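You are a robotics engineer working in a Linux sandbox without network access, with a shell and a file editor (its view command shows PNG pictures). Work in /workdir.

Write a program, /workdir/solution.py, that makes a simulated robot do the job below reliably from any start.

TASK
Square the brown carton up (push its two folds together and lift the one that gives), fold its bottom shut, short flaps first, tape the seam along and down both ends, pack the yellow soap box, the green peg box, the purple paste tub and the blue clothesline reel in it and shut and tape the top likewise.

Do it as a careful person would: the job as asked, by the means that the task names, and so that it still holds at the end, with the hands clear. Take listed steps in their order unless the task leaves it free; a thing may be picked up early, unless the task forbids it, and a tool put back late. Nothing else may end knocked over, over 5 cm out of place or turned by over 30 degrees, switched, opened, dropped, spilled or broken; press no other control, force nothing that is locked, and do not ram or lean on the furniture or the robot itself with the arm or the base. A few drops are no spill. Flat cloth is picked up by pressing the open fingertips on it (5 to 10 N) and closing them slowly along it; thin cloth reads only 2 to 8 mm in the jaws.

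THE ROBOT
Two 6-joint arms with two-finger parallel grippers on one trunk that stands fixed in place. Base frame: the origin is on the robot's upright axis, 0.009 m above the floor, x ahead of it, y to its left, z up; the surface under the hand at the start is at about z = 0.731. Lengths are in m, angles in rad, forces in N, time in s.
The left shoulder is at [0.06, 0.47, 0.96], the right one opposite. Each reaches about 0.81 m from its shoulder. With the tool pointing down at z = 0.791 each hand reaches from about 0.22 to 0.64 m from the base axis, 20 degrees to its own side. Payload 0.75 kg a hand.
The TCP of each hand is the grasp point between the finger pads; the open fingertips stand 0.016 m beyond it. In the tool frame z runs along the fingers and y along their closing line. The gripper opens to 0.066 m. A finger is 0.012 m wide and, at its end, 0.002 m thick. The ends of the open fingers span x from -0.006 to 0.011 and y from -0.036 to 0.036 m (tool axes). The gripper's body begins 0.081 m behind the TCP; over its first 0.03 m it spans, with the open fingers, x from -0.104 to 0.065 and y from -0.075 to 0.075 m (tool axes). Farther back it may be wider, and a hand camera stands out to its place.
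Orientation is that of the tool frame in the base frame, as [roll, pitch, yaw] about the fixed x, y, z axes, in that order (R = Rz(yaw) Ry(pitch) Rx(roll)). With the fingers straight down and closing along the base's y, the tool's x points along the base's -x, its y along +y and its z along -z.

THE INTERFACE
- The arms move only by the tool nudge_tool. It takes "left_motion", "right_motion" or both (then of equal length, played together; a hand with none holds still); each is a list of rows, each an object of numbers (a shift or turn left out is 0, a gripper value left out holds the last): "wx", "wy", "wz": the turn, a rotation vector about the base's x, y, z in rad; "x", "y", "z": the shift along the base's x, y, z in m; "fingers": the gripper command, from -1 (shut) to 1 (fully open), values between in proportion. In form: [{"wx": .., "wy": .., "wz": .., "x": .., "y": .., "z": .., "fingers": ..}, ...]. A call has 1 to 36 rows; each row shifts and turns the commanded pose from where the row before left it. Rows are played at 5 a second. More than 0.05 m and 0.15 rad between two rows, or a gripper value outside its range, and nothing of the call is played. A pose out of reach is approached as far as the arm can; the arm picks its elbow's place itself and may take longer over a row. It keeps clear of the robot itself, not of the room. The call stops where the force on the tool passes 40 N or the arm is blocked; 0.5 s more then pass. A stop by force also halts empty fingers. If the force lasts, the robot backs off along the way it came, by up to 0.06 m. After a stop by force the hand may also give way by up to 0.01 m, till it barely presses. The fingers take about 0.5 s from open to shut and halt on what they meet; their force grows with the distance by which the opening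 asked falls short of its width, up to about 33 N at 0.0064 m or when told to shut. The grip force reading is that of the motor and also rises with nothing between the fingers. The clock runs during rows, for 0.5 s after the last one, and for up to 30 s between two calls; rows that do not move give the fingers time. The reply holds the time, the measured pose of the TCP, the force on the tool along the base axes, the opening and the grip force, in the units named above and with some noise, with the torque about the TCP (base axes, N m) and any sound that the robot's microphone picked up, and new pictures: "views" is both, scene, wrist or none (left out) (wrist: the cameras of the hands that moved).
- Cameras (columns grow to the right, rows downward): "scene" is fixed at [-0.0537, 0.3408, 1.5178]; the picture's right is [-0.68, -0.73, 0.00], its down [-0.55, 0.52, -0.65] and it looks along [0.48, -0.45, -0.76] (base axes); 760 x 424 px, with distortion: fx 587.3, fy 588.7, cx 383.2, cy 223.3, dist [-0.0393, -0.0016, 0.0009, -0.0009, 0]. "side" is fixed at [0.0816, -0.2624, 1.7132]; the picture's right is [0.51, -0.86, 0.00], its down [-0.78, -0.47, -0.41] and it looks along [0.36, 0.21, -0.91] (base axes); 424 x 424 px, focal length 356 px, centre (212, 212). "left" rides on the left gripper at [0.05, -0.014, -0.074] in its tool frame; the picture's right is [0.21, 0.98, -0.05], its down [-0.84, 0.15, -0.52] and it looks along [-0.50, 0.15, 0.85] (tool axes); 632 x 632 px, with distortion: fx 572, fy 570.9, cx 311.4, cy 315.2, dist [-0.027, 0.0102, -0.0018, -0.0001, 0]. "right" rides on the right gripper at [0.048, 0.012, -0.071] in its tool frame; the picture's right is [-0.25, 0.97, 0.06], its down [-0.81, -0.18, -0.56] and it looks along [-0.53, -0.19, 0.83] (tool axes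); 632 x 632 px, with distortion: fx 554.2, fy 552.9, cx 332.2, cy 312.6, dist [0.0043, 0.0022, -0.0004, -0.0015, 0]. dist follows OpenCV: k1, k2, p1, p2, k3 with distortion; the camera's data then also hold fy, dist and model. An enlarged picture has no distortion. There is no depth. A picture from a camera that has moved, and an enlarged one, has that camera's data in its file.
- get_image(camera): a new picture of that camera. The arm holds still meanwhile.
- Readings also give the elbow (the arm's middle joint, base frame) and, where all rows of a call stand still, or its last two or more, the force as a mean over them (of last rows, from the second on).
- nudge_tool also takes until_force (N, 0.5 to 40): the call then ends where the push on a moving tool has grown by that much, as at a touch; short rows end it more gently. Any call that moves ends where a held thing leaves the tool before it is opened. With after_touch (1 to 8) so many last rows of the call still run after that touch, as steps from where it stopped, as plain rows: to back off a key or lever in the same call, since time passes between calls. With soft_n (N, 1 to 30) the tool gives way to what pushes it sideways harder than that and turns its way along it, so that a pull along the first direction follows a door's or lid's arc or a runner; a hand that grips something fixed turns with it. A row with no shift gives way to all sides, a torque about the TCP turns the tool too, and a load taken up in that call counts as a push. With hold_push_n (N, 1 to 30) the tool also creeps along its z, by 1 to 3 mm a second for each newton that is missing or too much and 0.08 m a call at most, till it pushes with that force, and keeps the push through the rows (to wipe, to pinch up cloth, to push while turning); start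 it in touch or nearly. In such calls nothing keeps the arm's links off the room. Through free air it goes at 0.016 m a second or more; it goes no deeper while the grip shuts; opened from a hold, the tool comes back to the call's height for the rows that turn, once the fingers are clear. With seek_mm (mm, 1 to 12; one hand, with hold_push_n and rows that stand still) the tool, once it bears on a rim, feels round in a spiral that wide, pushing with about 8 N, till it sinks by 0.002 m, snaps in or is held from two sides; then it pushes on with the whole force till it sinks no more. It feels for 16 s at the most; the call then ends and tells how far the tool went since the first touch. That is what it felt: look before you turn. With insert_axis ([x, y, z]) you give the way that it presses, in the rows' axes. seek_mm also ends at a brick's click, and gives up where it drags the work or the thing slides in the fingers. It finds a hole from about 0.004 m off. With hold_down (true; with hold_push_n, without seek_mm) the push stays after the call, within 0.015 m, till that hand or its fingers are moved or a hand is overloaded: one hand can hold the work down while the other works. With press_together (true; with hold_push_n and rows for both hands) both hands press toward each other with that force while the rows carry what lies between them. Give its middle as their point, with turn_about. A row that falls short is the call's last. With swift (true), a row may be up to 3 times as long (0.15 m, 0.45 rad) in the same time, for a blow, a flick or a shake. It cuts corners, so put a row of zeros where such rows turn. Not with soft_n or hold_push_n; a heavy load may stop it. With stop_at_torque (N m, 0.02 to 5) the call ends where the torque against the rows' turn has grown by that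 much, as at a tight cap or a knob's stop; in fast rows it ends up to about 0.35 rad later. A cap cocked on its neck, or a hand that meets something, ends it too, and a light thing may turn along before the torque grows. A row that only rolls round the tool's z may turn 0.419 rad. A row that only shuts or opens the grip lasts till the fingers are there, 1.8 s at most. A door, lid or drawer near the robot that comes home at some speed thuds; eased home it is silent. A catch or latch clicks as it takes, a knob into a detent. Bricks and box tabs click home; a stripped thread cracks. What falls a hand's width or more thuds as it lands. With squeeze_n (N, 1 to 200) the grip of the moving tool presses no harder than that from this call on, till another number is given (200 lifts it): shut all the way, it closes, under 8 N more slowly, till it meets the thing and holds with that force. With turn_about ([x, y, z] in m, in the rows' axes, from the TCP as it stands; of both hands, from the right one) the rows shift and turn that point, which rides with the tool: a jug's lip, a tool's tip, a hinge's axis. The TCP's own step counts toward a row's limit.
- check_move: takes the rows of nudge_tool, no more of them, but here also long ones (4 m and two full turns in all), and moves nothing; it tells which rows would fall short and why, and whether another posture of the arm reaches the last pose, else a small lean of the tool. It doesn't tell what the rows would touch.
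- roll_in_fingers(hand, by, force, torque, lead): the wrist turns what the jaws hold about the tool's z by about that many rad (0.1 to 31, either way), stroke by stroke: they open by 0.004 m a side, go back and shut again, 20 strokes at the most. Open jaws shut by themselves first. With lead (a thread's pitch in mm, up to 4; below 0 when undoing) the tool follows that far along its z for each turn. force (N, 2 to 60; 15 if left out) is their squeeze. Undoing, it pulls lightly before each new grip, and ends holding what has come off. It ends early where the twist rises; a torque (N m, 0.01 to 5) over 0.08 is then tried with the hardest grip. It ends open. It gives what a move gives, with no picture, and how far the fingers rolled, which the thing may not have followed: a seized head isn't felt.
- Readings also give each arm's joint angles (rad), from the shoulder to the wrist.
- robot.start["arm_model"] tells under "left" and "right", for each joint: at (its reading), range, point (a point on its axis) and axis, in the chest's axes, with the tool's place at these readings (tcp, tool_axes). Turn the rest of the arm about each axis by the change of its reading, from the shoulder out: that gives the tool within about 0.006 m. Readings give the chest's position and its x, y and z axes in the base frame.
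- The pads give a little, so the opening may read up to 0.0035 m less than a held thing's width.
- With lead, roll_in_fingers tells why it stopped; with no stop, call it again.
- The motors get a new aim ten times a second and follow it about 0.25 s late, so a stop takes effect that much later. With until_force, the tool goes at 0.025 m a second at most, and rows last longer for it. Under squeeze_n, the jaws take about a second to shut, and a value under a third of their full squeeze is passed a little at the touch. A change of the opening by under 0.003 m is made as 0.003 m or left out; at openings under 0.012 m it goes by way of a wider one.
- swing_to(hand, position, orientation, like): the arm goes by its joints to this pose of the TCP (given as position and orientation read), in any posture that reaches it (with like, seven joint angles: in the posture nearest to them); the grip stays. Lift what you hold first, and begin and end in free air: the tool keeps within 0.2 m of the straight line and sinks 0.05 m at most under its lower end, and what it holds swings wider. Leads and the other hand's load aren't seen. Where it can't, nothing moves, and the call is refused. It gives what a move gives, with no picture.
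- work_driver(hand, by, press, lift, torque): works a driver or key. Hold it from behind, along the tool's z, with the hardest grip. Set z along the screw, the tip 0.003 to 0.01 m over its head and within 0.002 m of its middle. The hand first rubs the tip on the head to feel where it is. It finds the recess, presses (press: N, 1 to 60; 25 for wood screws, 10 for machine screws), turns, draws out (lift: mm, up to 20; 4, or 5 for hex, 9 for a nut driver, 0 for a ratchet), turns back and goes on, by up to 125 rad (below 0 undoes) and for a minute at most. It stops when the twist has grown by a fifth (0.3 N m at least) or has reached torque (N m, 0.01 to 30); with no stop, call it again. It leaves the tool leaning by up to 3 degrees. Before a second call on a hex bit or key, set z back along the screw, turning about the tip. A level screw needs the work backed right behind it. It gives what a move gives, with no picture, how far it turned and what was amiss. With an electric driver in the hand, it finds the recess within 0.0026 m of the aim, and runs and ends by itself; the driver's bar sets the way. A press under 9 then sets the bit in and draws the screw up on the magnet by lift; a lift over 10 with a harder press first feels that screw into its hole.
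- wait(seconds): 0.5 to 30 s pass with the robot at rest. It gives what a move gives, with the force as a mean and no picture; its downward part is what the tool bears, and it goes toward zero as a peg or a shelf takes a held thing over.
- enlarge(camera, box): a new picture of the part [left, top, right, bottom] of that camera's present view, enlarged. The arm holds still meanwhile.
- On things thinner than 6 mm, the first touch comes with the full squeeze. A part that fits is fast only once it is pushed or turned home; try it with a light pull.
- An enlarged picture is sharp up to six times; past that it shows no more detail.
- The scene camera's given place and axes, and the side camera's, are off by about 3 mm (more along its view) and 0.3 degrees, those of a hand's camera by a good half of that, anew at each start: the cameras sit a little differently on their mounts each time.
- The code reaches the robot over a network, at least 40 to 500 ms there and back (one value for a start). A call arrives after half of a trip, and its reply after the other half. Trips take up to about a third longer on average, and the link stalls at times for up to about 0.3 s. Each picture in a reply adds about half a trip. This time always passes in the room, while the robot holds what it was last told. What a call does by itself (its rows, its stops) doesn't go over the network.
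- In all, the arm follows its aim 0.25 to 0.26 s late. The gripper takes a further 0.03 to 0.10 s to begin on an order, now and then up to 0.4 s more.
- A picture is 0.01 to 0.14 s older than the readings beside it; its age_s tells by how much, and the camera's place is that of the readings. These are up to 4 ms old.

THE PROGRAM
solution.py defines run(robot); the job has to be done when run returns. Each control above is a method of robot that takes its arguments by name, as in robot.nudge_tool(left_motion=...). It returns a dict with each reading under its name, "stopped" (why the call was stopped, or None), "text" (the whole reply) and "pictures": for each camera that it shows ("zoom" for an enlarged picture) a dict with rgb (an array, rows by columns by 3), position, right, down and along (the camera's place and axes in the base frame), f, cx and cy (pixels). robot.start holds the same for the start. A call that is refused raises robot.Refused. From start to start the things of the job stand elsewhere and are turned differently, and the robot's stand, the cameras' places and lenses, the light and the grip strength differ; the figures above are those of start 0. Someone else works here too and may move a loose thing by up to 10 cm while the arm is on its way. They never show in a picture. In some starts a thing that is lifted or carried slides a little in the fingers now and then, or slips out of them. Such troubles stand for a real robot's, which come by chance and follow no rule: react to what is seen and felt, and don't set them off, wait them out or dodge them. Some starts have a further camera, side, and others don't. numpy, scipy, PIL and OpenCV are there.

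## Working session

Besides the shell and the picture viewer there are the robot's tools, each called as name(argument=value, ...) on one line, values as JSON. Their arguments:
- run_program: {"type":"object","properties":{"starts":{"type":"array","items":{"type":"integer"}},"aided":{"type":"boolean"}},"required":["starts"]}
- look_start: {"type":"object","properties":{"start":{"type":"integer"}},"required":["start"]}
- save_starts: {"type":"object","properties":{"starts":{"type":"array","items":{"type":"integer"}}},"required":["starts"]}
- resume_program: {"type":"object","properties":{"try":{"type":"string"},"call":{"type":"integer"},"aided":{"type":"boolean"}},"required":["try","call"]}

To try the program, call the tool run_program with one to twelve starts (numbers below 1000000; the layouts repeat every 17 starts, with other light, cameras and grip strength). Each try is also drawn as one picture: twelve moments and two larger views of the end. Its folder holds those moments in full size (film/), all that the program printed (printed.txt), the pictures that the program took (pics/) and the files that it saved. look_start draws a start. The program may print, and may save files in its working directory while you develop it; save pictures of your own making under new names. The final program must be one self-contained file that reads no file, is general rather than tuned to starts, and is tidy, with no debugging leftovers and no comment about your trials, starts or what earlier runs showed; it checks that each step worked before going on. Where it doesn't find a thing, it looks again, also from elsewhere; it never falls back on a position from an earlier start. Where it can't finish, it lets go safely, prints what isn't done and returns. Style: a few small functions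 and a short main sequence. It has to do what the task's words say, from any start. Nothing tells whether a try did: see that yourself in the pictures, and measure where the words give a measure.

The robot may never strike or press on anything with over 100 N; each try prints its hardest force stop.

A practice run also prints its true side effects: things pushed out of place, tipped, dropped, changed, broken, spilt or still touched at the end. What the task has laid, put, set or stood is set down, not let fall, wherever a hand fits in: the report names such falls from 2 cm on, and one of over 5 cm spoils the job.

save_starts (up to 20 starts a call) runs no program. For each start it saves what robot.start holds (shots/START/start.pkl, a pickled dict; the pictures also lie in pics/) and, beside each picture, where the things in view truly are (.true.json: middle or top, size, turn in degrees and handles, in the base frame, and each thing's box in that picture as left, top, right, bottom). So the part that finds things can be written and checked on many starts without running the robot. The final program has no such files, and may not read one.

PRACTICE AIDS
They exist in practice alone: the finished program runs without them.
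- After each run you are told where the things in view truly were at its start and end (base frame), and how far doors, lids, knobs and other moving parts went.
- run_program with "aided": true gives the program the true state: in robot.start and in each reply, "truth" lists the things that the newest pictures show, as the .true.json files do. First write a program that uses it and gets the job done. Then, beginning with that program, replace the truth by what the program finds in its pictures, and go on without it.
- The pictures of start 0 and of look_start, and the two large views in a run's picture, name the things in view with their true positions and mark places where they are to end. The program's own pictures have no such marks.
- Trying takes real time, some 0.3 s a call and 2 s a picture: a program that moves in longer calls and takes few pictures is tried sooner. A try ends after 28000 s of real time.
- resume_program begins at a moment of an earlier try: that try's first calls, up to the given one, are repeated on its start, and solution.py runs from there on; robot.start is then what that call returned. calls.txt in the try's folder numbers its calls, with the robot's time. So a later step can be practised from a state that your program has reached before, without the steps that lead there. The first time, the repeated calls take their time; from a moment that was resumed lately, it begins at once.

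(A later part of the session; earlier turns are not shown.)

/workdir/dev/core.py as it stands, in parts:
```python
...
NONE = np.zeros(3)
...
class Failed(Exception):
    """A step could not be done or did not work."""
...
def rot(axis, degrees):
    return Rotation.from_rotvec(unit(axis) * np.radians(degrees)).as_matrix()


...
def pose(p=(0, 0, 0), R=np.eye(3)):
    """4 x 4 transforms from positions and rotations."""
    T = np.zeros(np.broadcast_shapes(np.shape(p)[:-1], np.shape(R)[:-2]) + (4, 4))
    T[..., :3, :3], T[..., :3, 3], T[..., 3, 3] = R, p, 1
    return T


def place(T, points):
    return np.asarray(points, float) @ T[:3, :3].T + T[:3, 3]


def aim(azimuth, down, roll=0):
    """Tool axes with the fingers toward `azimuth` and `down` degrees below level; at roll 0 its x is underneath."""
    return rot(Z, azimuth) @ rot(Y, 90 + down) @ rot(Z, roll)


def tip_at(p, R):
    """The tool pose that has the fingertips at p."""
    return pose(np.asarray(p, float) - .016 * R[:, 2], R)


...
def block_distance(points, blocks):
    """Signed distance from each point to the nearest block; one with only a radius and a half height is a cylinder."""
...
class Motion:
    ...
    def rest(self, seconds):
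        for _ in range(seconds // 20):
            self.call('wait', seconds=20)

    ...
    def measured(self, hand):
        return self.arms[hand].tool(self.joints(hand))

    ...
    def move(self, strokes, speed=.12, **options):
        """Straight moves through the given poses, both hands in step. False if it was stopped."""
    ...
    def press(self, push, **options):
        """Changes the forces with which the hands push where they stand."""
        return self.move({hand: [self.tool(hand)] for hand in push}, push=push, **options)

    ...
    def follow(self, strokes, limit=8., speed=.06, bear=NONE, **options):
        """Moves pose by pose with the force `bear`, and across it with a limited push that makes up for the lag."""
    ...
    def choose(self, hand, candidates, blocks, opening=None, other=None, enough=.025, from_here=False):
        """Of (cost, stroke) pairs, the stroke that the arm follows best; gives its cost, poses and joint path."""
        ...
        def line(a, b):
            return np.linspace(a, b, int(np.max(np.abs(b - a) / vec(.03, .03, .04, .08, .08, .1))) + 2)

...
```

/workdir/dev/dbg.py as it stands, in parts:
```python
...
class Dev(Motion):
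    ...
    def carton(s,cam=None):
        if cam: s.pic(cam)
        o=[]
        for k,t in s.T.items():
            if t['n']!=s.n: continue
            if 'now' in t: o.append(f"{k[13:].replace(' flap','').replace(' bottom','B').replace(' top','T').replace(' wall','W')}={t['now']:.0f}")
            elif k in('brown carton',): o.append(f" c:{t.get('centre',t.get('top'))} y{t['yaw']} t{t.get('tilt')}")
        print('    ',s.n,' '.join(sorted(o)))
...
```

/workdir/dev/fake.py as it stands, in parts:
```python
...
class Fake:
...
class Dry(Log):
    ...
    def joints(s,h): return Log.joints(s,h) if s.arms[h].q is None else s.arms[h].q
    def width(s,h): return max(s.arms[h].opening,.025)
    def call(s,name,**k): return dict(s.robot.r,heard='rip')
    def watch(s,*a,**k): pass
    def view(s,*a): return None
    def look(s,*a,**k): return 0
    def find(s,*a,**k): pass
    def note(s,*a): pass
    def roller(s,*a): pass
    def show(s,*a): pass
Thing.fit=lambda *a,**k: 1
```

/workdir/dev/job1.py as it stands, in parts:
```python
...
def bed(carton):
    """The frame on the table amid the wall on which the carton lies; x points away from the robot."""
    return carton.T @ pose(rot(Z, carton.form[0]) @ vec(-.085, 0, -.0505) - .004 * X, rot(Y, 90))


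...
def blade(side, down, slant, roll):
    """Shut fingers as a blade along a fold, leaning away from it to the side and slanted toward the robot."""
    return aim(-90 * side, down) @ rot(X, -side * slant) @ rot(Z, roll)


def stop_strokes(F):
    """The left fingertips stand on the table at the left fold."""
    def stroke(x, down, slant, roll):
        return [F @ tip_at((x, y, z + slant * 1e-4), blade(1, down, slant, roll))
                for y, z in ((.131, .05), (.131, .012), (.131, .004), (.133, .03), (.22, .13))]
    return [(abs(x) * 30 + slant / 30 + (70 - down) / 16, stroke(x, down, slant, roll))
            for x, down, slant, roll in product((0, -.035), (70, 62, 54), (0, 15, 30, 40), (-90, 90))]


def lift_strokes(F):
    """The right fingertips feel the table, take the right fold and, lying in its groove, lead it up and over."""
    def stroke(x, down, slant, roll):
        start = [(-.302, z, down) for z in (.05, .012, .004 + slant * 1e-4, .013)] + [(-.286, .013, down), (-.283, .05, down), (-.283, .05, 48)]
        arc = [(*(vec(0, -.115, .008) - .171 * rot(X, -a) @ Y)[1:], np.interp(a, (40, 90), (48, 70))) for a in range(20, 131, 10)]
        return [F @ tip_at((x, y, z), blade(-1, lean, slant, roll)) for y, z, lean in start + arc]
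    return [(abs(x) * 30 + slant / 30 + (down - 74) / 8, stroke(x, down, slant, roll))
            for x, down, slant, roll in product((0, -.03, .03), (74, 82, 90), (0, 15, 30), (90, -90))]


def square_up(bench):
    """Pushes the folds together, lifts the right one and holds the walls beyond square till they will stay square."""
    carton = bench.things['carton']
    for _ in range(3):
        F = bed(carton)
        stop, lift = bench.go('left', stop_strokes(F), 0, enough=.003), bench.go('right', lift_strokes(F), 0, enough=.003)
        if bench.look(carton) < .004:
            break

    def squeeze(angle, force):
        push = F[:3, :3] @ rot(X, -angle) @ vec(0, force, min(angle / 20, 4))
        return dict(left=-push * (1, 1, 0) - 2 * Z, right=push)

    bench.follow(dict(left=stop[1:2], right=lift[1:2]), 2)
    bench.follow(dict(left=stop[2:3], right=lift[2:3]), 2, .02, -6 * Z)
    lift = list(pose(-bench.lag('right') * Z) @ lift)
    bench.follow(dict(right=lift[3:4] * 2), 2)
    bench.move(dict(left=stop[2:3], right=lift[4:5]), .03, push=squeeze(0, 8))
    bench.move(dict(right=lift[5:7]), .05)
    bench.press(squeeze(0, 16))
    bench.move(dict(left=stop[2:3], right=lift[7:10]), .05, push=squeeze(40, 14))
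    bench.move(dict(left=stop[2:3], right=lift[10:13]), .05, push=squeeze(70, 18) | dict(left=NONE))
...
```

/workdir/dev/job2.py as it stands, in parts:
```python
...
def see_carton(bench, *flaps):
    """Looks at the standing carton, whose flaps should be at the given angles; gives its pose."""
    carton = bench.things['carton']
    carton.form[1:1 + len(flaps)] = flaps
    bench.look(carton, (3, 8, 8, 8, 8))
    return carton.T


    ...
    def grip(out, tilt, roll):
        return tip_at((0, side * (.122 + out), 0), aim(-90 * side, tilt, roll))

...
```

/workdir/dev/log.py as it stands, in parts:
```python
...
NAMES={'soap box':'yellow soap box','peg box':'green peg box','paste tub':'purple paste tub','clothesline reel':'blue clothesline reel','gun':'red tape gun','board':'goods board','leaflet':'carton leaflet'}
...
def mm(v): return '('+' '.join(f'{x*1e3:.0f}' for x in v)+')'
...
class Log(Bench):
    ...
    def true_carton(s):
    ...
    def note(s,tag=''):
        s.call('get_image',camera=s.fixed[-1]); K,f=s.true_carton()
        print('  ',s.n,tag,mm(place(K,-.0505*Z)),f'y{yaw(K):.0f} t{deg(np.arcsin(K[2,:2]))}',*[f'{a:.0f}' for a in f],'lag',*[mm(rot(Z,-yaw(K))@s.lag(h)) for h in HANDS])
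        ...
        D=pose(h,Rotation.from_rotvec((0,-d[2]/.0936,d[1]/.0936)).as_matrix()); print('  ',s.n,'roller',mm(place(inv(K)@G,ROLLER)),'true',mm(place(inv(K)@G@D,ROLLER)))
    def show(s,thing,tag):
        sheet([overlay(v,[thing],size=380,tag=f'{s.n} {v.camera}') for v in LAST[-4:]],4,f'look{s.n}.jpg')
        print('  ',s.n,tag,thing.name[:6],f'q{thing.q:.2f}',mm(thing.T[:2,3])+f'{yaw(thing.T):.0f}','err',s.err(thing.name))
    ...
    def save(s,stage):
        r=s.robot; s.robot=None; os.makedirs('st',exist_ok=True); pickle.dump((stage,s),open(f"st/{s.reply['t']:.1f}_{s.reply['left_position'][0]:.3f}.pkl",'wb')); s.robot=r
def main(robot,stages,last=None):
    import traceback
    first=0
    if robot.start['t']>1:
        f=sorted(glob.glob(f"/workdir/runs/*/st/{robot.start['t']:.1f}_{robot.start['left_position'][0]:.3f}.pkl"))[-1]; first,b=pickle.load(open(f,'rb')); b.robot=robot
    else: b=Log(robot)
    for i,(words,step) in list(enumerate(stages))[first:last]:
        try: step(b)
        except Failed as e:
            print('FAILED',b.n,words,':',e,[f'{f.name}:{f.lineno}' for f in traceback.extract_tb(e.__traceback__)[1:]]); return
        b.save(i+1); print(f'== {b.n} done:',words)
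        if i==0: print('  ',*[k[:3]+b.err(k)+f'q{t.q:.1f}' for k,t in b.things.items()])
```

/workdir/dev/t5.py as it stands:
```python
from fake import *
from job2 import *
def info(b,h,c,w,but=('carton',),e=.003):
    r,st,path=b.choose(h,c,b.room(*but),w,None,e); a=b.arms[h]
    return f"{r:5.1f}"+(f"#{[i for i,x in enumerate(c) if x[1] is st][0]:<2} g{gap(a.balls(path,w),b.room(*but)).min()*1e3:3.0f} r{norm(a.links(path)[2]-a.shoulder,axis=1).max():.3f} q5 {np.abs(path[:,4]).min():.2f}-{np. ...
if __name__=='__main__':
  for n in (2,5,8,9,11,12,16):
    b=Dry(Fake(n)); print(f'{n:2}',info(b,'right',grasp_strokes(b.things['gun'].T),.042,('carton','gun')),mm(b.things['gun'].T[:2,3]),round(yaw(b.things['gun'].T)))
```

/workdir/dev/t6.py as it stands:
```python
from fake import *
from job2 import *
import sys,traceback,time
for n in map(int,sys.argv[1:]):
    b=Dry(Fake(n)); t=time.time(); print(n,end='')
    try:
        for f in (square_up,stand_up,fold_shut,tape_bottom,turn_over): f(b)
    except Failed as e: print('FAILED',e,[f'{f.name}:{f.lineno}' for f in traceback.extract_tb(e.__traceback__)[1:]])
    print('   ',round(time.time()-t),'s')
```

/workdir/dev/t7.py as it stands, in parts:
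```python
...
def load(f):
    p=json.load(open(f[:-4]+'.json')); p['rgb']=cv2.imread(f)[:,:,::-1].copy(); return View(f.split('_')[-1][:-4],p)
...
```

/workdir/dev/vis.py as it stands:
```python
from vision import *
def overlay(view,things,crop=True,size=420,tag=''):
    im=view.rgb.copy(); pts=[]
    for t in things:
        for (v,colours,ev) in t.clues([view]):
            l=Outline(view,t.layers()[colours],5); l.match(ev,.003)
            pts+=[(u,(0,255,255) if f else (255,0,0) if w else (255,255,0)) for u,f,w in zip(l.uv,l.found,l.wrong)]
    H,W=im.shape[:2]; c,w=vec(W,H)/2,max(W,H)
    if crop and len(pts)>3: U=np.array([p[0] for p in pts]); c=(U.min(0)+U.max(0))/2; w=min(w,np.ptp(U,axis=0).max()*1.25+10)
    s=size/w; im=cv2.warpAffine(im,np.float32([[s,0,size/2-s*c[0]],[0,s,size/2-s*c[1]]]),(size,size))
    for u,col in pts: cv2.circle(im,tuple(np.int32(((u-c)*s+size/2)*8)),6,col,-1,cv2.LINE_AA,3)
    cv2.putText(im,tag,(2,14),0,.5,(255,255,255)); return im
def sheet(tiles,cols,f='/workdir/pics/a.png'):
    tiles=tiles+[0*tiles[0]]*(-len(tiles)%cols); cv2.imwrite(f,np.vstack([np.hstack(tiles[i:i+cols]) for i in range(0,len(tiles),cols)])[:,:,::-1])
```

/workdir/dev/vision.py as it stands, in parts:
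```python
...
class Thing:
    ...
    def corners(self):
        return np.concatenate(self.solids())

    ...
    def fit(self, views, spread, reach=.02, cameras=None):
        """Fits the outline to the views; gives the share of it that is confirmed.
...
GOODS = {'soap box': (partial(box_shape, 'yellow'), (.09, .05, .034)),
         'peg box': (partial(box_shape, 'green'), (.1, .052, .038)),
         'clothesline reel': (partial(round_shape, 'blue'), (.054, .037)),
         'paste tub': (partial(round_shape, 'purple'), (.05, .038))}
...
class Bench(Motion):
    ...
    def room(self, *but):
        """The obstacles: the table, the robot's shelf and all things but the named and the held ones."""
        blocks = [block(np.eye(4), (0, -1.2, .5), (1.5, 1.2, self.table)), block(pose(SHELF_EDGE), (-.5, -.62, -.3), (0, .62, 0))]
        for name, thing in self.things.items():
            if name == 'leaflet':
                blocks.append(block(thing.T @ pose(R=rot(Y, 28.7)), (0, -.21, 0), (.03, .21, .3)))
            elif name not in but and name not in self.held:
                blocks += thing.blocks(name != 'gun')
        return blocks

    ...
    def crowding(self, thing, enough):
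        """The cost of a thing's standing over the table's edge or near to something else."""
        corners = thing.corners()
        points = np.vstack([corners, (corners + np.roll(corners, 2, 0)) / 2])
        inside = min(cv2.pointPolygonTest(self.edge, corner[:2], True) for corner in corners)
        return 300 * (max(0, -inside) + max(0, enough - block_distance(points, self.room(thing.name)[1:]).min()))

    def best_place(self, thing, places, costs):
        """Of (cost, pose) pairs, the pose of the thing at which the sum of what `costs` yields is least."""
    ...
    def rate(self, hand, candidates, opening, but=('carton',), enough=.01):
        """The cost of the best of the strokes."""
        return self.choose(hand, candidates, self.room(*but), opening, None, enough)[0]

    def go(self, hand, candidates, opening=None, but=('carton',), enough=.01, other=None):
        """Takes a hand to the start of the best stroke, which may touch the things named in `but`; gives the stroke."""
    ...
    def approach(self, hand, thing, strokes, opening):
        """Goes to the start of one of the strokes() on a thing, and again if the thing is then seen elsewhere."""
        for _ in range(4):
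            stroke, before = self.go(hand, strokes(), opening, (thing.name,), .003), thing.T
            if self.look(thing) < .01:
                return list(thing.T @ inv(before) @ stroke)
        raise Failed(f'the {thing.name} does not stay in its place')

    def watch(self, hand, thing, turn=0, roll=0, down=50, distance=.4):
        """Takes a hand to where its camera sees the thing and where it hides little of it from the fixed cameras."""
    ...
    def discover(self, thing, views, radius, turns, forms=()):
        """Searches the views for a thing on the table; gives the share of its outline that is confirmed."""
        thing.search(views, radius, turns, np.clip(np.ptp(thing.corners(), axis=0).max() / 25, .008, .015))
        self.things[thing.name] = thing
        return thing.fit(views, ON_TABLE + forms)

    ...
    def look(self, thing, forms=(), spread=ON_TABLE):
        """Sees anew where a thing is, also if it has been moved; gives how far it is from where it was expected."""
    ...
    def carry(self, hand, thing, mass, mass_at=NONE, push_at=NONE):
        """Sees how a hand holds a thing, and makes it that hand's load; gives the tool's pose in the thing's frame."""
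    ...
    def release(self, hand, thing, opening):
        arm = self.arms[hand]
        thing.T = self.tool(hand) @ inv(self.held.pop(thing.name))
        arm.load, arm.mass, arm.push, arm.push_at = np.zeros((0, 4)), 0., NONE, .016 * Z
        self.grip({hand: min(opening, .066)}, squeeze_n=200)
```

View /workdir/pics/a.png

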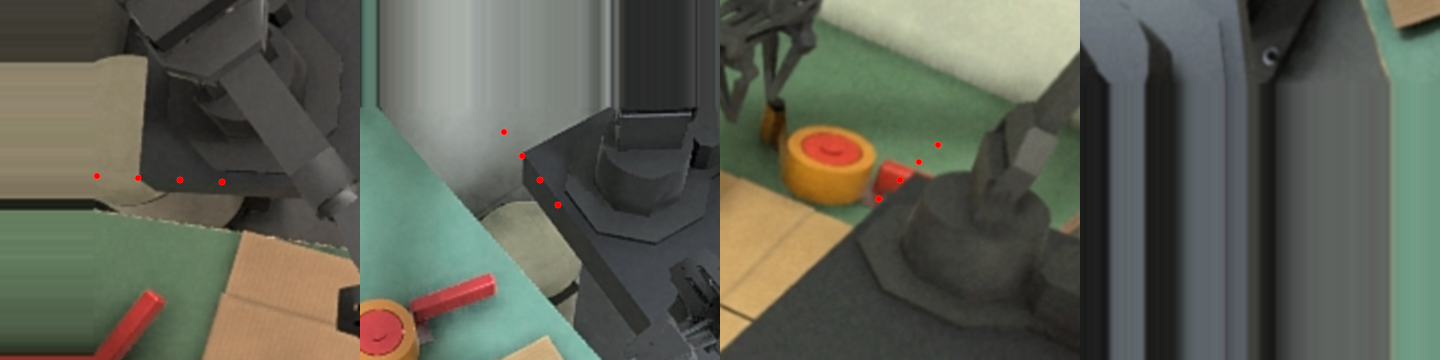

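```bash
cd /workdir/dev && sed -i 's/(-.5, -.62, -.3), (0, .62, 0)/(-.5, -.6, -.06), (0, .6, 0)/' vision.py && cat > job3.py <<'E'
from job2 import *

# ---------------------------------------------------------------- packing

SLOTS = {'soap box': (-.048, .066), 'peg box': (.042, .06), 'paste tub': (.042, -.022), 'clothesline reel': (-.048, -.016)}


def grip_on(turn, tilt, pitch):
    """A grip across a good, in its frame: turned, tilted toward one finger and pitched about the closing line."""
    R = rot(Z, turn) @ rot(X, tilt) @ rot(Y, pitch) @ aim(0, 90)
    return tip_at(.008 * R[:, 2] * (1, 1, 0) + max(.015, .004 + .033 * abs(R[2, 1])) * Z, R)


def down_to(T, height=.07):
    return [pose(height * Z) @ T, T]


def turns_of(good):
    return range(0, 360, 180 if len(good.form) == 3 else 30)


def slot_of(bench, good):
    """Where a good is let go; it leans toward the middle, since only there the hand fits in."""
    x, y = SLOTS[good.name]
    return bench.things['carton'].T @ pose((x, y, -.085), rot(Y, -555 * x) @ rot(Z, 90))


def packing_grips(bench, good):
    """The grips, with their costs, with which the right hand best reaches into the carton."""
    blocks = bench.room('carton', *GOODS) + list(bench.things['carton'].blocks(False))
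    rated = [(abs(pitch) / 30 + bench.choose('right', [(0, down_to(slot_of(bench, good) @ grip_on(turn, 0, pitch), .21))],
                                             blocks, good.form[-2] + .012, None, .008)[0], turn, pitch)
             for turn, pitch in product((0, 180), (0, -15, 15, -22, 22))]
    return [(cost, grip_on(turn, 0, pitch)) for (cost, _, pitch), turn in product(sorted(rated)[:4], turns_of(good))]


def pick(bench, hand, good, grips):
    """Takes a good with the best of the grips."""
    for _ in range(3):
        stroke = bench.approach(hand, good, lambda: [(cost, down_to(good.T @ grip)) for cost, grip in grips], .066)
        bench.follow({hand: [pose(.03 * Z) @ stroke[1], stroke[1]]}, 2)
        bench.grip({hand: 0}, squeeze_n=10)
        held = inv(good.T) @ bench.measured(hand)
        bench.move({hand: stroke[:1]}, .08, push={hand: NONE})
        if abs(bench.width(hand) - good.form[-2]) < .01:
            bench.held[good.name] = held
            return bench.carry(hand, good, .1)
        bench.grip({hand: .066}, squeeze_n=200)
    raise Failed(f'the {good.name} cannot be gripped')


def set_down(bench, hand, good, T, height, turns=(0,)):
    """Lowers the held good from a height to the pose T and lets go."""
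    def strokes():
        return [(0, down_to(T @ pose(R=rot(Z, turn)) @ bench.held[good.name], height)) for turn in turns]

    blocks = bench.room('carton', *GOODS) + list(bench.things['carton'].blocks(False))
    stroke = bench.choose(hand, strokes(), blocks, bench.width(hand), None, .008)[1]
    if stroke is None:
        raise Failed(f'the {hand} hand cannot set the {good.name} down')
    goal = bench.go(hand, [(0, stroke)], enough=-1)[1] @ inv(bench.held[good.name])
    low = goal @ bench.carry(hand, good, .1)
    bench.follow({hand: [pose(z * Z) @ low for z in np.linspace(height, 0, int(height / .05) + 2)] + [low]}, 2, .08)
    bench.press({hand: NONE})
    bench.release(hand, good, bench.width(hand) + .012)
    bench.move({hand: [low @ pose(-.025 * Z), pose(height * Z) @ low @ pose(-.01 * Z)]}, .08)


def hand_over(bench, good, right_grips):
    """The left hand sets a good down where the right one can take it."""
    def costs(T):
        yield bench.crowding(good, .005) if T[2, 3] == bench.table else 1000 * max(0, block_distance(good.corners()[::2], [top]).max())
        yield bench.rate('right', [(cost, down_to(T @ grip)) for cost, grip in right_grips], .066, (good.name,), .003)
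        yield bench.rate('left', [(cost, down_to(T @ grip)) for cost, grip in left_grips], .066, (good.name,), .003)

    def rated(grips, T):
        return sorted([(cost + bench.rate('left', [(0, down_to(T @ grip))], .066, (good.name,), .003), grip) for cost, grip in grips],
                      key=lambda g: g[0])

    top = next(bench.things['board'].blocks())
    left_grips = rated([(abs(tilt) / 6 + abs(pitch) / 30, grip_on(turn, tilt, pitch))
                        for turn, tilt, pitch in product(turns_of(good), (0, 12, -12, 22, -22), range(-45, 46, 15))], good.T)[:8]
    spot = bench.best_place(good, [(3 * np.hypot(x - .35, y), pose((x, y, bench.table + z), rot(Z, yaw))) for x, y, z, yaw in product(
        np.arange(.28, .5, .04), np.arange(-.08, .13, .04), (0, .012), range(0, 360, 30))], costs)
    pick(bench, 'left', good, rated(left_grips, spot)[:1])
    set_down(bench, 'left', good, spot, .07)
    bench.watch('left', bench.things['carton'], 20, down=45, distance=.55)


def pack(name, bench):
    good = bench.things[name]
    grips = packing_grips(bench, good)
    if bench.rate('right', [(cost, down_to(good.T @ grip)) for cost, grip in grips], .066, (name,), .003) > grips[0][0] + 1.5:
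        hand_over(bench, good, grips)
    pick(bench, 'right', good, grips)
    set_down(bench, 'right', good, slot_of(bench, good), .21, turns_of(good))
    bench.watch('right', bench.things['carton'], down=55, distance=.4)
    K = see_carton(bench)
    good.T = K @ pose((*SLOTS[name], -.096), rot(Z, 90))
    bench.inside()  # dev


STEPS = [('finding the things', survey), ('squaring the carton up', square_up), ('standing it bottom up', stand_up),
         ('folding the bottom shut', fold_shut), ('taping the bottom', tape_bottom), ('turning the carton upright', turn_over),
         *[(f'packing the {name}', partial(pack, name)) for name in SLOTS],
         ('folding the top shut', fold_shut), ('taping the top', tape_top)]
E
cat > ../solution.py <<'E'
import sys; sys.path.insert(0,'/workdir/dev')
from log import main
from job3 import *
def run(robot): main(robot,STEPS)
E
sed -i 's/from job2/from job3/; s/for f in (square_up.*/for _,f in STEPS[1:]: f(b)/' t6.py
python3 - <<'E'
s=open('log.py').read()
s=s.replace("    def show(s","""    def inside(s):
        K=s.true_carton()[0]; print('  ',*[k[:4]+mm(p)+f"t{t['tilt']}" for k in GOODS for t in [s.T[NAMES[k]]] for p in [place(inv(K),t['centre'])] if abs(p[1])<.13])
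    def show(s""")
open('log.py','w').write(s)
s=open('fake.py').read().replace("    def note(s,*a): pass\n","    def note(s,*a): pass\n    def inside(s,*a): pass\n").replace("return max(s.arms[h].opening,.025)","return s.arms[h].opening or .05").replace("    def watch(s,*a,**k): pass\n","")
open('fake.py','w').write(s)
E
python3 t6.py 5
```

```text
5   place carton [ 420. -210.] 15 9.8 [0.  2.6 0.9 0.1 0.  0.1 0.1 0.  0.  0.4 4.7 0.1 0. ]
   place gun [ 517. -686.] -10 3.7 [0.  0.6 1.8]
   place carton [ 420. -210.] 15 4.3 [0.  0.1 0.1 1.3 1.8 0.1 0.  0.2 0.1 0.  0. ]
   place soap b [360.   0.] -150 1.9 [0.  1.7 0.2]
   place peg bo [360.   0.] 0 1.7 [0.  1.6 0.1]
   place paste  [360.   0.] 0 1.6 [0.  1.  0.6]
   place clothe [360.   0.] 30 2.1 [0.  0.9 1.1]
    31 s
```

run_program(starts=[5], aided=true)

```text
start 5: the program ran to its end; ended at 196 s after 85 calls; force stops 0; side effects: none; picture: runs/075_start5/film.png
truly, at the start (base frame, m): brown carton middle [0.429, -0.085, 0.744], turned -92.0 degrees; yellow soap box middle [0.455, 0.213, 0.772], turned 85.0 degrees; brown carton inside top [0.385, -0.084, 0.831], turned -92.0 degrees; green peg box middle [0.558, 0.206, 0.774], turned -37.0 degrees; purple paste tub middle [0.629, 0.265, 0.774], turned 51.0 degrees; blue clothesline reel middle [0.656, 0.163, 0.774], turned 21.0 degrees; goods board middle [0.553, 0.207, 0.749], turned -85.0 degrees; brown carton left bottom flap middle [0.341, -0.047, 0.751], turned to 0.0 degrees (shut 90.0, open 0.0); brown carton front bottom flap middle [0.336, -0.082, 0.744], turned to 0.0 degrees (shut 90.0, open 0.0); brown carton back bottom flap middle [0.329, -0.252, 0.754], turned to 0.0 degrees (shut 90.0, open 0.0); brown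 carton left wall middle [0.431, -0.05, 0.751], turned to 2.0 degrees (shut 90.0, open 0.0); brown carton right bottom flap middle [0.332, -0.287, 0.747], turned to -0.0 degrees (shut 90.0, open 0.0); brown carton back wall middle [0.423, -0.255, 0.754], turned to 178.0 degrees (shut 90.0, open 0.0); brown carton left top flap middle [0.52, -0.054, 0.751], turned to 0.0 degrees (shut 90.0, open 0.0); brown carton front top flap middle [0.523, -0.089, 0.744], turned to 0.0 degrees (shut 90.0, open 0.0); brown carton back top flap middle [0.517, -0.259, 0.754], turned to 0.0 degrees (shut 90.0, open 0.0)
truly, at the end (base frame, m): brown carton middle [0.424, -0.002, 0.751], turned -94.0 degrees; yellow soap box middle [0.455, 0.213, 0.772], turned 85.0 degrees; brown carton inside top [0.379, -0.003, 0.837], turned -94.0 degrees; green peg box middle [0.558, 0.206, 0.774], turned -37.0 degrees; purple paste tub middle [0.629, 0.265, 0.774], turned 51.0 degrees; blue clothesline reel middle [0.656, 0.163, 0.774], turned 21.0 degrees; brown carton back wall middle [0.413, -0.169, 0.783], turned to 167.2 degrees (shut 90.0, open 0.0); brown carton back top flap middle [0.506, -0.175, 0.783], turned to 0.0 degrees (shut 90.0, open 0.0); brown carton right wall middle [0.41, -0.205, 0.759], turned to 12.8 degrees (shut 90.0, open 0.0); brown carton back bottom flap middle [0.319, -0.162, 0.783], turned to 0.1 degrees (shut 90.0, open 0.0); brown carton right top flap middle [0.5, -0.211, 0.758], turned to -0.0 degrees (shut 90.0, open 0.0); brown carton right bottom flap middle [0.32, -0.199, 0.759], turned to 0.3 degrees (shut 90.0, open 0.0); brown carton left wall middle [0.427, 0.035, 0.775], turned to 12.8 degrees (shut 90.0, open 0.0); brown carton left bottom flap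 middle [0.337, 0.041, 0.776], turned to -0.9 degrees (shut 90.0, open 0.0); brown carton left top flap middle [0.517, 0.028, 0.775], turned to 0.1 degrees (shut 90.0, open 0.0); goods board middle [0.553, 0.207, 0.749], turned -85.0 degrees
truly, parts that move: brown carton left bottom flap turns from 90 (shut) to 0 (open) degrees: 0 at the start, -0.9 to 0 on the way, -0.9 at the end; brown carton front bottom flap turns from 90 (shut) to 0 (open) degrees: 0 at the start, 0 to 1.1 on the way, 1.1 at the end; brown carton back bottom flap turns from 90 (shut) to 0 (open) degrees: 0 at the start, 0 to 0.1 on the way, 0.1 at the end; brown carton left wall turns from 90 (shut) to 0 (open) degrees: 2 at the start, 2 to 68.3 on the way, 12.8 at the end; brown carton right bottom flap turns from 90 (shut) to 0 (open) degrees: -0 at the start, -0 to 0.3 on the way, 0.3 at the end; brown carton back wall turns from 90 (shut) to 0 (open) degrees: 178 at the start, 111.7 to 178 on the way, 167.2 at the end; brown carton left top flap turns from 90 (shut) to 0 (open) degrees: 0 at the start, 0 to 0.1 on the way, 0.1 at the end; brown carton front top flap turns from 90 (shut) to 0 (open) degrees: 0 at the start, 0 to 0.7 on the way, 0.7 at the end
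== 50 done: finding the things
   car(3 3 -1) r(-0 0 0) -88/-88 0/0 0/0 0/nan 0/-0q1.0 boa(-2 5 -1) -0 (-1 0 -1)q0.9 lea?q0.8 gun(9 5 0)(9 5 0)q0.9 soa(-0 4 -1) -0 (1 -0 -0)q1.0 peg(1 4 -1) 0 (1 -0 -1)q0.9 clo(2 4 -1) 14 (-0 -3 -3)q1.0 pas(2 6 -1) 44 (1 0 0)q0.9
   57 look carton q0.99 (379 -164)-2 err (3 5 -0) r(-0 -0 -0) -88/-88 0/0 0/0 0/nan 0/-0
   68  (418 -85 767) y-4 t(87 3) -77 0 -1 nan 0 lag (-1 -1 1) (12 -12 11)
   85 look carton q0.21 (382 -81)-2 err (14 1 64) r(-3 -0 2) 0/-77 0/0 0/-1 0/nan 0/0
FAILED 85 squaring the carton up : the carton is not as expected ['square_up:104', 'look:58', 'look:439']
```

```bash
cd /workdir/dev && cat > /tmp/p.py <<'E'
s=open('job1.py').read()
s=s[:s.index("def stop_strokes")]+'''def stop_strokes(F):
    """The left fingertips stand on the table at the left fold, and later make way for the rising wall."""
    def stroke(x, down, slant, roll, rise):
        way = [(vec(x, .131, z + slant * 1e-4), down) for z in (.05, .012, .004)]
        way += [((x, .125, .004) + rot(X, -a) @ (0, -rise * part, .006), min(down, 138 - a)) for a, part in ((70, .5), (80, 1), (90, 1))]
        return [F @ tip_at(p, blade(1, lean, slant, roll)) for p, lean in way + [((x, .17, .07), 48), ((x, .3, .13), 48)]]
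    return [(30 * (rise - x) + slant / 30 + (70 - down) / 16, stroke(x, down, slant, roll, rise))
            for x, down, slant, roll, rise in product((0, -.035), (70, 62, 54), (0, 15, 30, 40), (-90, 90), (.01, .035))]


def lift_strokes(F, angle):
    """The right fingertips feel the table, take the right fold and, lying in its groove, lead it up and over."""
    def stroke(x, down, slant, roll):
        def fold(a):
            return vec(x, -.115, .0075) - .171 * rot(X, -max(a, angle)) @ Y
        way = [(vec(x, -.302, z), down) for z in (.05, .012, .004 + slant * 1e-4)]
        way += [(fold(0) - .016 * Y, down), (fold(0), down), (fold(14), down), (fold(14), 48)]
        way += [(fold(a), np.interp(a, (40, 90), (48, 70))) for a in range(20, 131, 10)]
        return [F @ tip_at(p, blade(-1, lean, slant, roll)) for p, lean in way]
    return [(abs(x) * 30 + slant / 30 + (down - 74) / 8, stroke(x, down, slant, roll))
            for x, down, slant, roll in product((0, -.03, .03), (74, 82, 90), (0, 15, 30), (90, -90))]


def open_walls(bench, carton):
    """Pushes the folds together, lifts the right one and holds the walls beyond square till they will stay square."""
    def squeeze(angle, force, share=1.):
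        push = F[:3, :3] @ rot(X, -angle) @ vec(0, force, min(angle / 20, 4))
        return dict(left=-share * push * (1, 1, 0), right=push)

    for _ in range(3):
        F = bed(carton)
        stop = bench.go('left', stop_strokes(F), 0, enough=.003)
        lift = bench.go('right', lift_strokes(F, carton.form[0] + 90), 0, enough=.003)
        if bench.look(carton) < .004:
            break
    bench.follow(dict(left=stop[1:2], right=lift[1:2]), 2)
    bench.follow(dict(left=stop[2:3], right=lift[2:3]), 2, .02, -6 * Z)
    lift = list(pose(-bench.lag('right') * Z) @ lift)
    bench.follow(dict(right=lift[3:4] * 2), 2)
    bench.move(dict(left=stop[2:3], right=lift[4:5]), .03, push=squeeze(0, 8))
    bench.move(dict(right=lift[5:7]), .05)
    bench.press(squeeze(0, 16))
    bench.move(dict(left=stop[2:3], right=lift[7:10]), .05, push=squeeze(40, 14))
    bench.move(dict(left=stop[2:3], right=lift[10:12]), .05, push=squeeze(60, 16, .5))
    bench.note()  # dev
    bench.move(dict(left=stop[3:6], right=lift[12:15]), .05, push=squeeze(90, 16, 0))
    bench.move(dict(left=stop[6:]))
    bench.note()  # dev
    bench.move(dict(right=lift[15:]), .05, push=dict(right=-8 * Z))
    bench.rest(60)
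    bench.move(dict(right=lift[17:14:-1]), .05, push=dict(right=-5 * Z))
    bench.move(dict(right=[pose(.04 * Z) @ lift[14]]), .02, push=dict(right=NONE))


def square_up(bench):
    def lying_at(angle):
        carton.form = np.r_[angle - 90, carton.form[1:]]
        carton.T = F @ inv(bed(carton)) @ carton.T
        return bench.discover(carton, views, .12, (-8, 0, 8)) and carton.fit(views, (.02, .02, .01, 0, 0, .1, 8)), carton.T, carton.form

    carton = bench.things['carton']
    for _ in range(3):
        open_walls(bench, carton)
        F = bed(carton)
        carton.form[0] = 0
        carton.T = F @ inv(bed(carton)) @ carton.T
        bench.watch('left', carton, -35, down=35)
        views = bench.views(carton, False)
        _, carton.T, carton.form = max(map(lying_at, (10, 35, 60, 90)), key=lambda seen: seen[0])
        bench.show(carton, 'square')  # dev
        if abs(carton.form[0]) < 12:
            return
    raise Failed('the carton does not stay square')
'''
open('job1.py','w').write(s)
E
python3 /tmp/p.py; cat > t8.py <<'E'
from t5 import *
for n in (1,2,8,9,10,11,12,13,15):
    b=Dry(Fake(n)); F=bed(b.things['carton']); print(n,info(b,'left',stop_strokes(F),0))
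E
python3 t8.py
```

```text
1   1.1#1  g  3 r0.531 q5 0.78-1.05
2   1.1#1  g  3 r0.556 q5 0.59-0.97
8   1.3#1  g  3 r0.419 q5 0.39-0.72
9   1.6#5  g  4 r0.541 q5 0.50-0.76
10   1.2#1  g  2 r0.502 q5 0.49-0.78
11   7.1#69 g-12 r0.572 q5 0.47-0.72
12   3.0#65 g  3 r0.568 q5 0.35-0.76
13   3.4#0  g-10 r0.431 q5 0.30-0.60
15   1.1#1  g  3 r0.539 q5 0.59-0.90
```

resume_program(try="075_start5", call=50, aided=true)

```text
start 5: the program crashed; ended at 81 s after 0 calls; force stops 0; side effects: none; picture: runs/076_start5/film.png
truly, at the start (base frame, m): brown carton middle [0.429, -0.085, 0.744], turned -92.0 degrees; yellow soap box middle [0.455, 0.213, 0.772], turned 85.0 degrees; brown carton inside top [0.385, -0.084, 0.831], turned -92.0 degrees; green peg box middle [0.558, 0.206, 0.774], turned -37.0 degrees; purple paste tub middle [0.629, 0.265, 0.774], turned 51.0 degrees; blue clothesline reel middle [0.656, 0.163, 0.774], turned 21.0 degrees; goods board middle [0.553, 0.207, 0.749], turned -85.0 degrees; brown carton left bottom flap middle [0.341, -0.047, 0.751], turned to 0.0 degrees (shut 90.0, open 0.0); brown carton front bottom flap middle [0.336, -0.082, 0.744], turned to 0.0 degrees (shut 90.0, open 0.0); brown carton back bottom flap middle [0.329, -0.252, 0.754], turned to 0.0 degrees (shut 90.0, open 0.0); brown carton left wall middle [0.431, -0.05, 0.751], turned to 2.0 degrees (shut 90.0, open 0.0); brown carton right bottom flap middle [0.332, -0.287, 0.747], turned to -0.0 degrees (shut 90.0, open 0.0); brown carton back wall middle [0.423, -0.255, 0.754], turned to 178.0 degrees (shut 90.0, open 0.0); brown carton left top flap middle [0.52, -0.054, 0.751], turned to 0.0 degrees (shut 90.0, open 0.0); brown carton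 front top flap middle [0.523, -0.089, 0.744], turned to 0.0 degrees (shut 90.0, open 0.0); brown carton back top flap middle [0.517, -0.259, 0.754], turned to 0.0 degrees (shut 90.0, open 0.0)
truly, at the end (base frame, m): brown carton middle [0.429, -0.085, 0.744], turned -92.0 degrees; yellow soap box middle [0.455, 0.213, 0.772], turned 85.0 degrees; brown carton inside top [0.385, -0.084, 0.831], turned -92.0 degrees; green peg box middle [0.558, 0.206, 0.774], turned -37.0 degrees; purple paste tub middle [0.629, 0.265, 0.774], turned 51.0 degrees; blue clothesline reel middle [0.656, 0.163, 0.774], turned 21.0 degrees; goods board middle [0.553, 0.207, 0.749], turned -85.0 degrees; brown carton right bottom flap middle [0.332, -0.287, 0.747], turned to -0.0 degrees (shut 90.0, open 0.0); brown carton back bottom flap middle [0.329, -0.252, 0.754], turned to 0.0 degrees (shut 90.0, open 0.0); red tape gun middle [0.462, -0.486, 0.771], turned -10.0 degrees; brown carton back wall middle [0.423, -0.255, 0.754], turned to 178.0 degrees (shut 90.0, open 0.0); brown carton left wall middle [0.431, -0.05, 0.751], turned to 2.0 degrees (shut 90.0, open 0.0); brown carton right top flap middle [0.512, -0.294, 0.747], turned to -0.0 degrees (shut 90.0, open 0.0); brown carton left top flap middle [0.52, -0.054, 0.751], turned to 0.0 degrees (shut 90.0, open 0.0); brown carton left bottom flap middle [0.341, -0.047, 0.751], turned to 0.0 degrees (shut 90.0, open 0.0); brown carton back top flap middle [0.517, -0.259, 0.754], turned to 0.0 degrees (shut 90.0, open 0.0)
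truly, parts that move: brown carton left bottom flap turns from 90 (shut) to 0 (open) degrees: 0 at the start, 0 to 0 on the way, 0 at the end; brown carton front bottom flap turns from 90 (shut) to 0 (open) degrees: 0 at the start, 0 to 0 on the way, 0 at the end; brown carton back bottom flap turns from 90 (shut) to 0 (open) degrees: 0 at the start, 0 to 0 on the way, 0 at the end; brown carton left wall turns from 90 (shut) to 0 (open) degrees: 2 at the start, 2 to 2 on the way, 2 at the end; brown carton right bottom flap turns from 90 (shut) to 0 (open) degrees: -0 at the start, -0 to -0 on the way, -0 at the end; brown carton back wall turns from 90 (shut) to 0 (open) degrees: 178 at the start, 178 to 178 on the way, 178 at the end; brown carton left top flap turns from 90 (shut) to 0 (open) degrees: 0 at the start, 0 to 0 on the way, 0 at the end; brown carton front top flap turns from 90 (shut) to 0 (open) degrees: 0 at the start, 0 to 0 on the way, 0 at the end
Traceback (most recent call last):
  File "solution.py", line 4, in run
    def run(robot): main(robot,STEPS)
                    ~~~~^^^^^^^^^^^^^
  File "/workdir/dev/log.py", line 68, in main
    f=sorted(glob.glob(f"/workdir/runs/*/st/{robot.start['t']:.1f}_{robot.start['left_position'][0]:.3f}.pkl"))[-1]; first,b=pickle.load(open(f,'rb')); b.robot=robot
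      ~~~~~~~~~~~~~~~~~~~~~~~~~~~~~~~~~~~~~~~~~~~~~~~~~~~~~~~~~~~~~~~~~~~~~~~~~~~~~~~~~~~~~~~~~~~~~~~~~~~~~~~~~^^^^
IndexError: list index out of range
```

```bash
cd /workdir && ls runs/075_start5/st; sed -n 46,52p runs/075_start5/calls.txt | cut -c1-100; tail -n 3 runs/076_start5/calls.txt | cut -c1-100; grep -c . runs/075_start5/calls.txt
```

```text
76.8_0.444.pkl
46 78.9 s get_image
47 79.2 s get_image
48 80.2 s enlarge
49 80.6 s enlarge
50 80.9 s get_image
51 84.6 s nudge_tool
52 87.4 s nudge_tool
48 80.2 s enlarge
49 80.6 s enlarge
50 80.9 s get_image
85
```

```bash
cd /workdir/dev && python3 - <<'E'
s=open('log.py').read()
s=s.replace("""f"st/{s.reply['t']:.1f}_{s.reply['left_position'][0]:.3f}.pkl\"""","""'st/'+'_'.join(f'{v:.4f}' for v in key(s.reply))+'.pkl'""")
a=s.index("        f=sorted(glob"); b=s.index("; first,b=")
s=s[:a]+"        f=[f for f in sorted(glob.glob('/workdir/runs/*/st/*_*_*.pkl')) if np.abs(vec(*os.path.basename(f)[:-4].split('_'))-key(robot.start)).max()<.002][-1]"+s[b:]
s=s.replace("def main(","def key(r): return np.r_[r['left_position'],r['right_position']]\ndef main(")
open('log.py','w').write(s)
from log import *
st,b=pickle.load(open('../runs/075_start5/st/76.8_0.444.pkl','rb')); os.chdir('../runs/075_start5'); b.save(st); print(os.listdir('st'))
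E
```

```text
['0.4440_0.2677_1.0381_0.2535_-0.4080_1.0730.pkl', '76.8_0.444.pkl']
```

resume_program(try="075_start5", call=50, aided=true)

```text
start 5: the program ran to its end; ended at 1044 s after 496 calls; force stops 0; side effects: none; picture: runs/077_start5/film.png
truly, at the start (base frame, m): brown carton middle [0.429, -0.085, 0.744], turned -92.0 degrees; yellow soap box middle [0.455, 0.213, 0.772], turned 85.0 degrees; brown carton inside top [0.385, -0.084, 0.831], turned -92.0 degrees; green peg box middle [0.558, 0.206, 0.774], turned -37.0 degrees; purple paste tub middle [0.629, 0.265, 0.774], turned 51.0 degrees; blue clothesline reel middle [0.656, 0.163, 0.774], turned 21.0 degrees; goods board middle [0.553, 0.207, 0.749], turned -85.0 degrees; brown carton left bottom flap middle [0.341, -0.047, 0.751], turned to 0.0 degrees (shut 90.0, open 0.0); brown carton front bottom flap middle [0.336, -0.082, 0.744], turned to 0.0 degrees (shut 90.0, open 0.0); brown carton back bottom flap middle [0.329, -0.252, 0.754], turned to 0.0 degrees (shut 90.0, open 0.0); brown carton left wall middle [0.431, -0.05, 0.751], turned to 2.0 degrees (shut 90.0, open 0.0); brown carton right bottom flap middle [0.332, -0.287, 0.747], turned to -0.0 degrees (shut 90.0, open 0.0); brown carton back wall middle [0.423, -0.255, 0.754], turned to 178.0 degrees (shut 90.0, open 0.0); brown carton left top flap middle [0.52, -0.054, 0.751], turned to 0.0 degrees (shut 90.0, open 0.0); brown carton front top flap middle [0.523, -0.089, 0.744], turned to 0.0 degrees (shut 90.0, open 0.0); brown carton back top flap middle [0.517, -0.259, 0.754], turned to 0.0 degrees (shut 90.0, open 0.0)
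truly, at the end (base frame, m): brown carton middle [0.417, -0.23, 0.797], turned -83.0 degrees; yellow soap box middle [0.282, -0.187, 0.767], turned 99.0 degrees; brown carton inside top [0.332, -0.24, 0.751], turned -83.0 degrees; green peg box middle [0.365, -0.181, 0.77], turned 97.0 degrees; purple paste tub middle [0.38, -0.255, 0.768], turned 26.0 degrees; blue clothesline reel middle [0.27, -0.039, 0.761], turned 13.0 degrees; brown carton left top flap middle [0.316, -0.121, 0.886], turned to -0.7 degrees (shut 90.0, open 0.0); brown carton left wall middle [0.317, -0.122, 0.796], turned to 88.4 degrees (shut 90.0, open 0.0); brown carton left bottom flap middle [0.324, -0.164, 0.749], turned to 89.7 degrees (shut 90.0, open 0.0); brown carton front top flap middle [0.416, -0.23, 0.891], turned to -0.0 degrees (shut 90.0, open 0.0); brown carton front bottom flap middle [0.375, -0.235, 0.745], turned to 89.3 degrees (shut 90.0, open 0.0); brown carton back bottom flap middle [0.289, -0.25, 0.744], turned to 89.3 degrees (shut 90.0, open 0.0); brown carton back top flap middle [0.245, -0.256, 0.889], turned to 0.4 degrees (shut 90.0, open 0.0); brown carton back wall middle [0.246, -0.255, 0.795], turned to 91.6 degrees (shut 90.0, open 0.0); goods board middle [0.553, 0.207, 0.749], turned -85.0 degrees; brown carton right bottom flap middle [0.341, -0.321, 0.749], turned to 89.7 degrees (shut 90.0, open 0.0)
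truly, parts that move: brown carton left bottom flap turns from 90 (shut) to 0 (open) degrees: 0 at the start, 0 to 98.3 on the way, 89.7 at the end; brown carton front bottom flap turns from 90 (shut) to 0 (open) degrees: 0 at the start, 0 to 90.3 on the way, 89.3 at the end; brown carton back bottom flap turns from 90 (shut) to 0 (open) degrees: 0 at the start, -12 to 90.3 on the way, 89.3 at the end; brown carton left wall turns from 90 (shut) to 0 (open) degrees: 2 at the start, 2 to 135 on the way, 88.4 at the end; brown carton right bottom flap turns from 90 (shut) to 0 (open) degrees: -0 at the start, -0 to 153.5 on the way, 89.7 at the end; brown carton back wall turns from 90 (shut) to 0 (open) degrees: 178 at the start, 45 to 178 on the way, 91.6 at the end; brown carton left top flap turns from 90 (shut) to 0 (open) degrees: 0 at the start, -0.7 to 0 on the way, -0.7 at the end; brown carton front top flap turns from 90 (shut) to 0 (open) degrees: 0 at the start, -0.5 to 2.3 on the way, -0 at the end
one: turning the carton upright
   place soap b [360.   0.] 30 2.0 [0.  1.8 0.2]
   355 look soap b q0.65 (452 218)85 err (-3 5 -1) 0 (1 -0 -0)
   360 held(3 -1 30)a-2 w49 soap b q0.74 (453 218)84 err (-2 4 -2) -1 (1 -0 -0)
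   362 held(2 -2 30)a-0 w49 soap b q0.48 (357 -1)32 err (1 5 -1) 1 (1 -0 -0)
   378 look soap b q0.79 (361 0)29 err (3 4 -2) 0 (1 -0 -0)
   383 held(-4 -0 30)a15 w49 soap b q0.75 (362 -1)29 err (4 6 -3) 0 (1 -0 -0)
   387 held(-5 -1 29)a16 w49 soap b q0.69 (275 -181)98 err (1 7 -0) -0 (1 -0 -0)
   405 look carton q0.99 (335 -241)7 err (5 2 1) r(-0 1 0) 1/2 2/-0 0/-0 -2/0 1/0
   soap(-43 61 -79)t1
== 405 done: packing the soap box
   place peg bo [360.   0.] 150 4.0 [0.  3.9 0.1]
   410 look peg bo q0.88 (559 210)143 err (1 4 -1) 0 (1 -0 -1)
   415 held(1 2 28)a1 w50 peg bo q0.43 (561 210)143 err (1 4 -0) 0 (1 -0 -1)
   417 held(2 2 28)a1 w50 peg bo q0.39 (355 -2)150 err (3 3 -1) 1 (1 -0 -1)
   431 look peg bo q0.59 (359 1)149 err (3 3 -0) -1 (1 -0 -1)
   436 held(3 0 32)a-1 w50 peg bo q0.74 (360 -0)150 err (5 2 -4) 1 (1 -0 -1)
   440 held(2 1 31)a0 w50 peg bo q0.86 (371 -174)-83 err (2 6 -2) -0 (1 -0 -1)
   458 look carton q0.98 (335 -240)7 err (5 3 1) r(-0 1 0) 1/2 3/-0 0/-1 -2/0 1/0
   soap(-43 61 -79)t1 peg (40 56 -77)t1
== 458 done: packing the peg box
   place paste  [360.   0.] 60 1.6 [0.  1.  0.6]
   463 look paste  q0.81 (628 271)95 err (-1 6 -0) 44 (1 0 0)
   468 held(-2 8 30)a0 w46 paste  q0.64 (631 272)94 err (2 7 -2) -45 (1 0 0)
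   470 held(-3 7 31)a2 w46 paste  q0.60 (357 -3)60 err (6 3 -3) 45 (1 0 0)
   484 look paste  q0.55 (353 -3)60 err (1 -0 -1) -45 (1 0 0)
   489 held(-5 1 32)a-1 w46 paste  q0.60 (354 0)63 err (2 3 -6) -42 (1 0 0)
   491 held(-4 0 31)a-1 w46 paste  q0.40 (380 -256)65 err (4 5 -1) 45 (1 0 0)
   507 look carton q0.97 (336 -241)7 err (5 2 2) r(-0 1 0) 1/2 3/-0 0/-1 -2/0 2/0
   soap(-43 61 -79)t1 peg (40 57 -77)t1 past(46 -18 -79)t6
== 507 done: packing the paste tub
   place clothe [360.   0.] 120 2.9 [0.  1.8 1.1]
   512 look clothe q0.80 (659 169)125 err (3 6 -0) 14 (-0 -3 -3)
   517 held(2 2 29)a-32 w56 clothe q0.68 (656 171)125 err (-1 6 1) 15 (-0 -3 -3)
   519 held(3 3 31)a-33 w56 clothe q0.75 (360 -5)120 err (2 3 -0) 15 (-0 -3 -3)
   532 look clothe q0.57 (361 -3)120 err (4 0 0) 15 (-0 -3 -3)
   546 look clothe q0.37 (361 -3)120 err (91 36 0) 17 (-0 -3 -3)
FAILED 546 packing the clothesline reel : the clothesline reel is not as expected ['pack:95', 'pick:40', 'approach:383', 'look:58', 'look:439']
```

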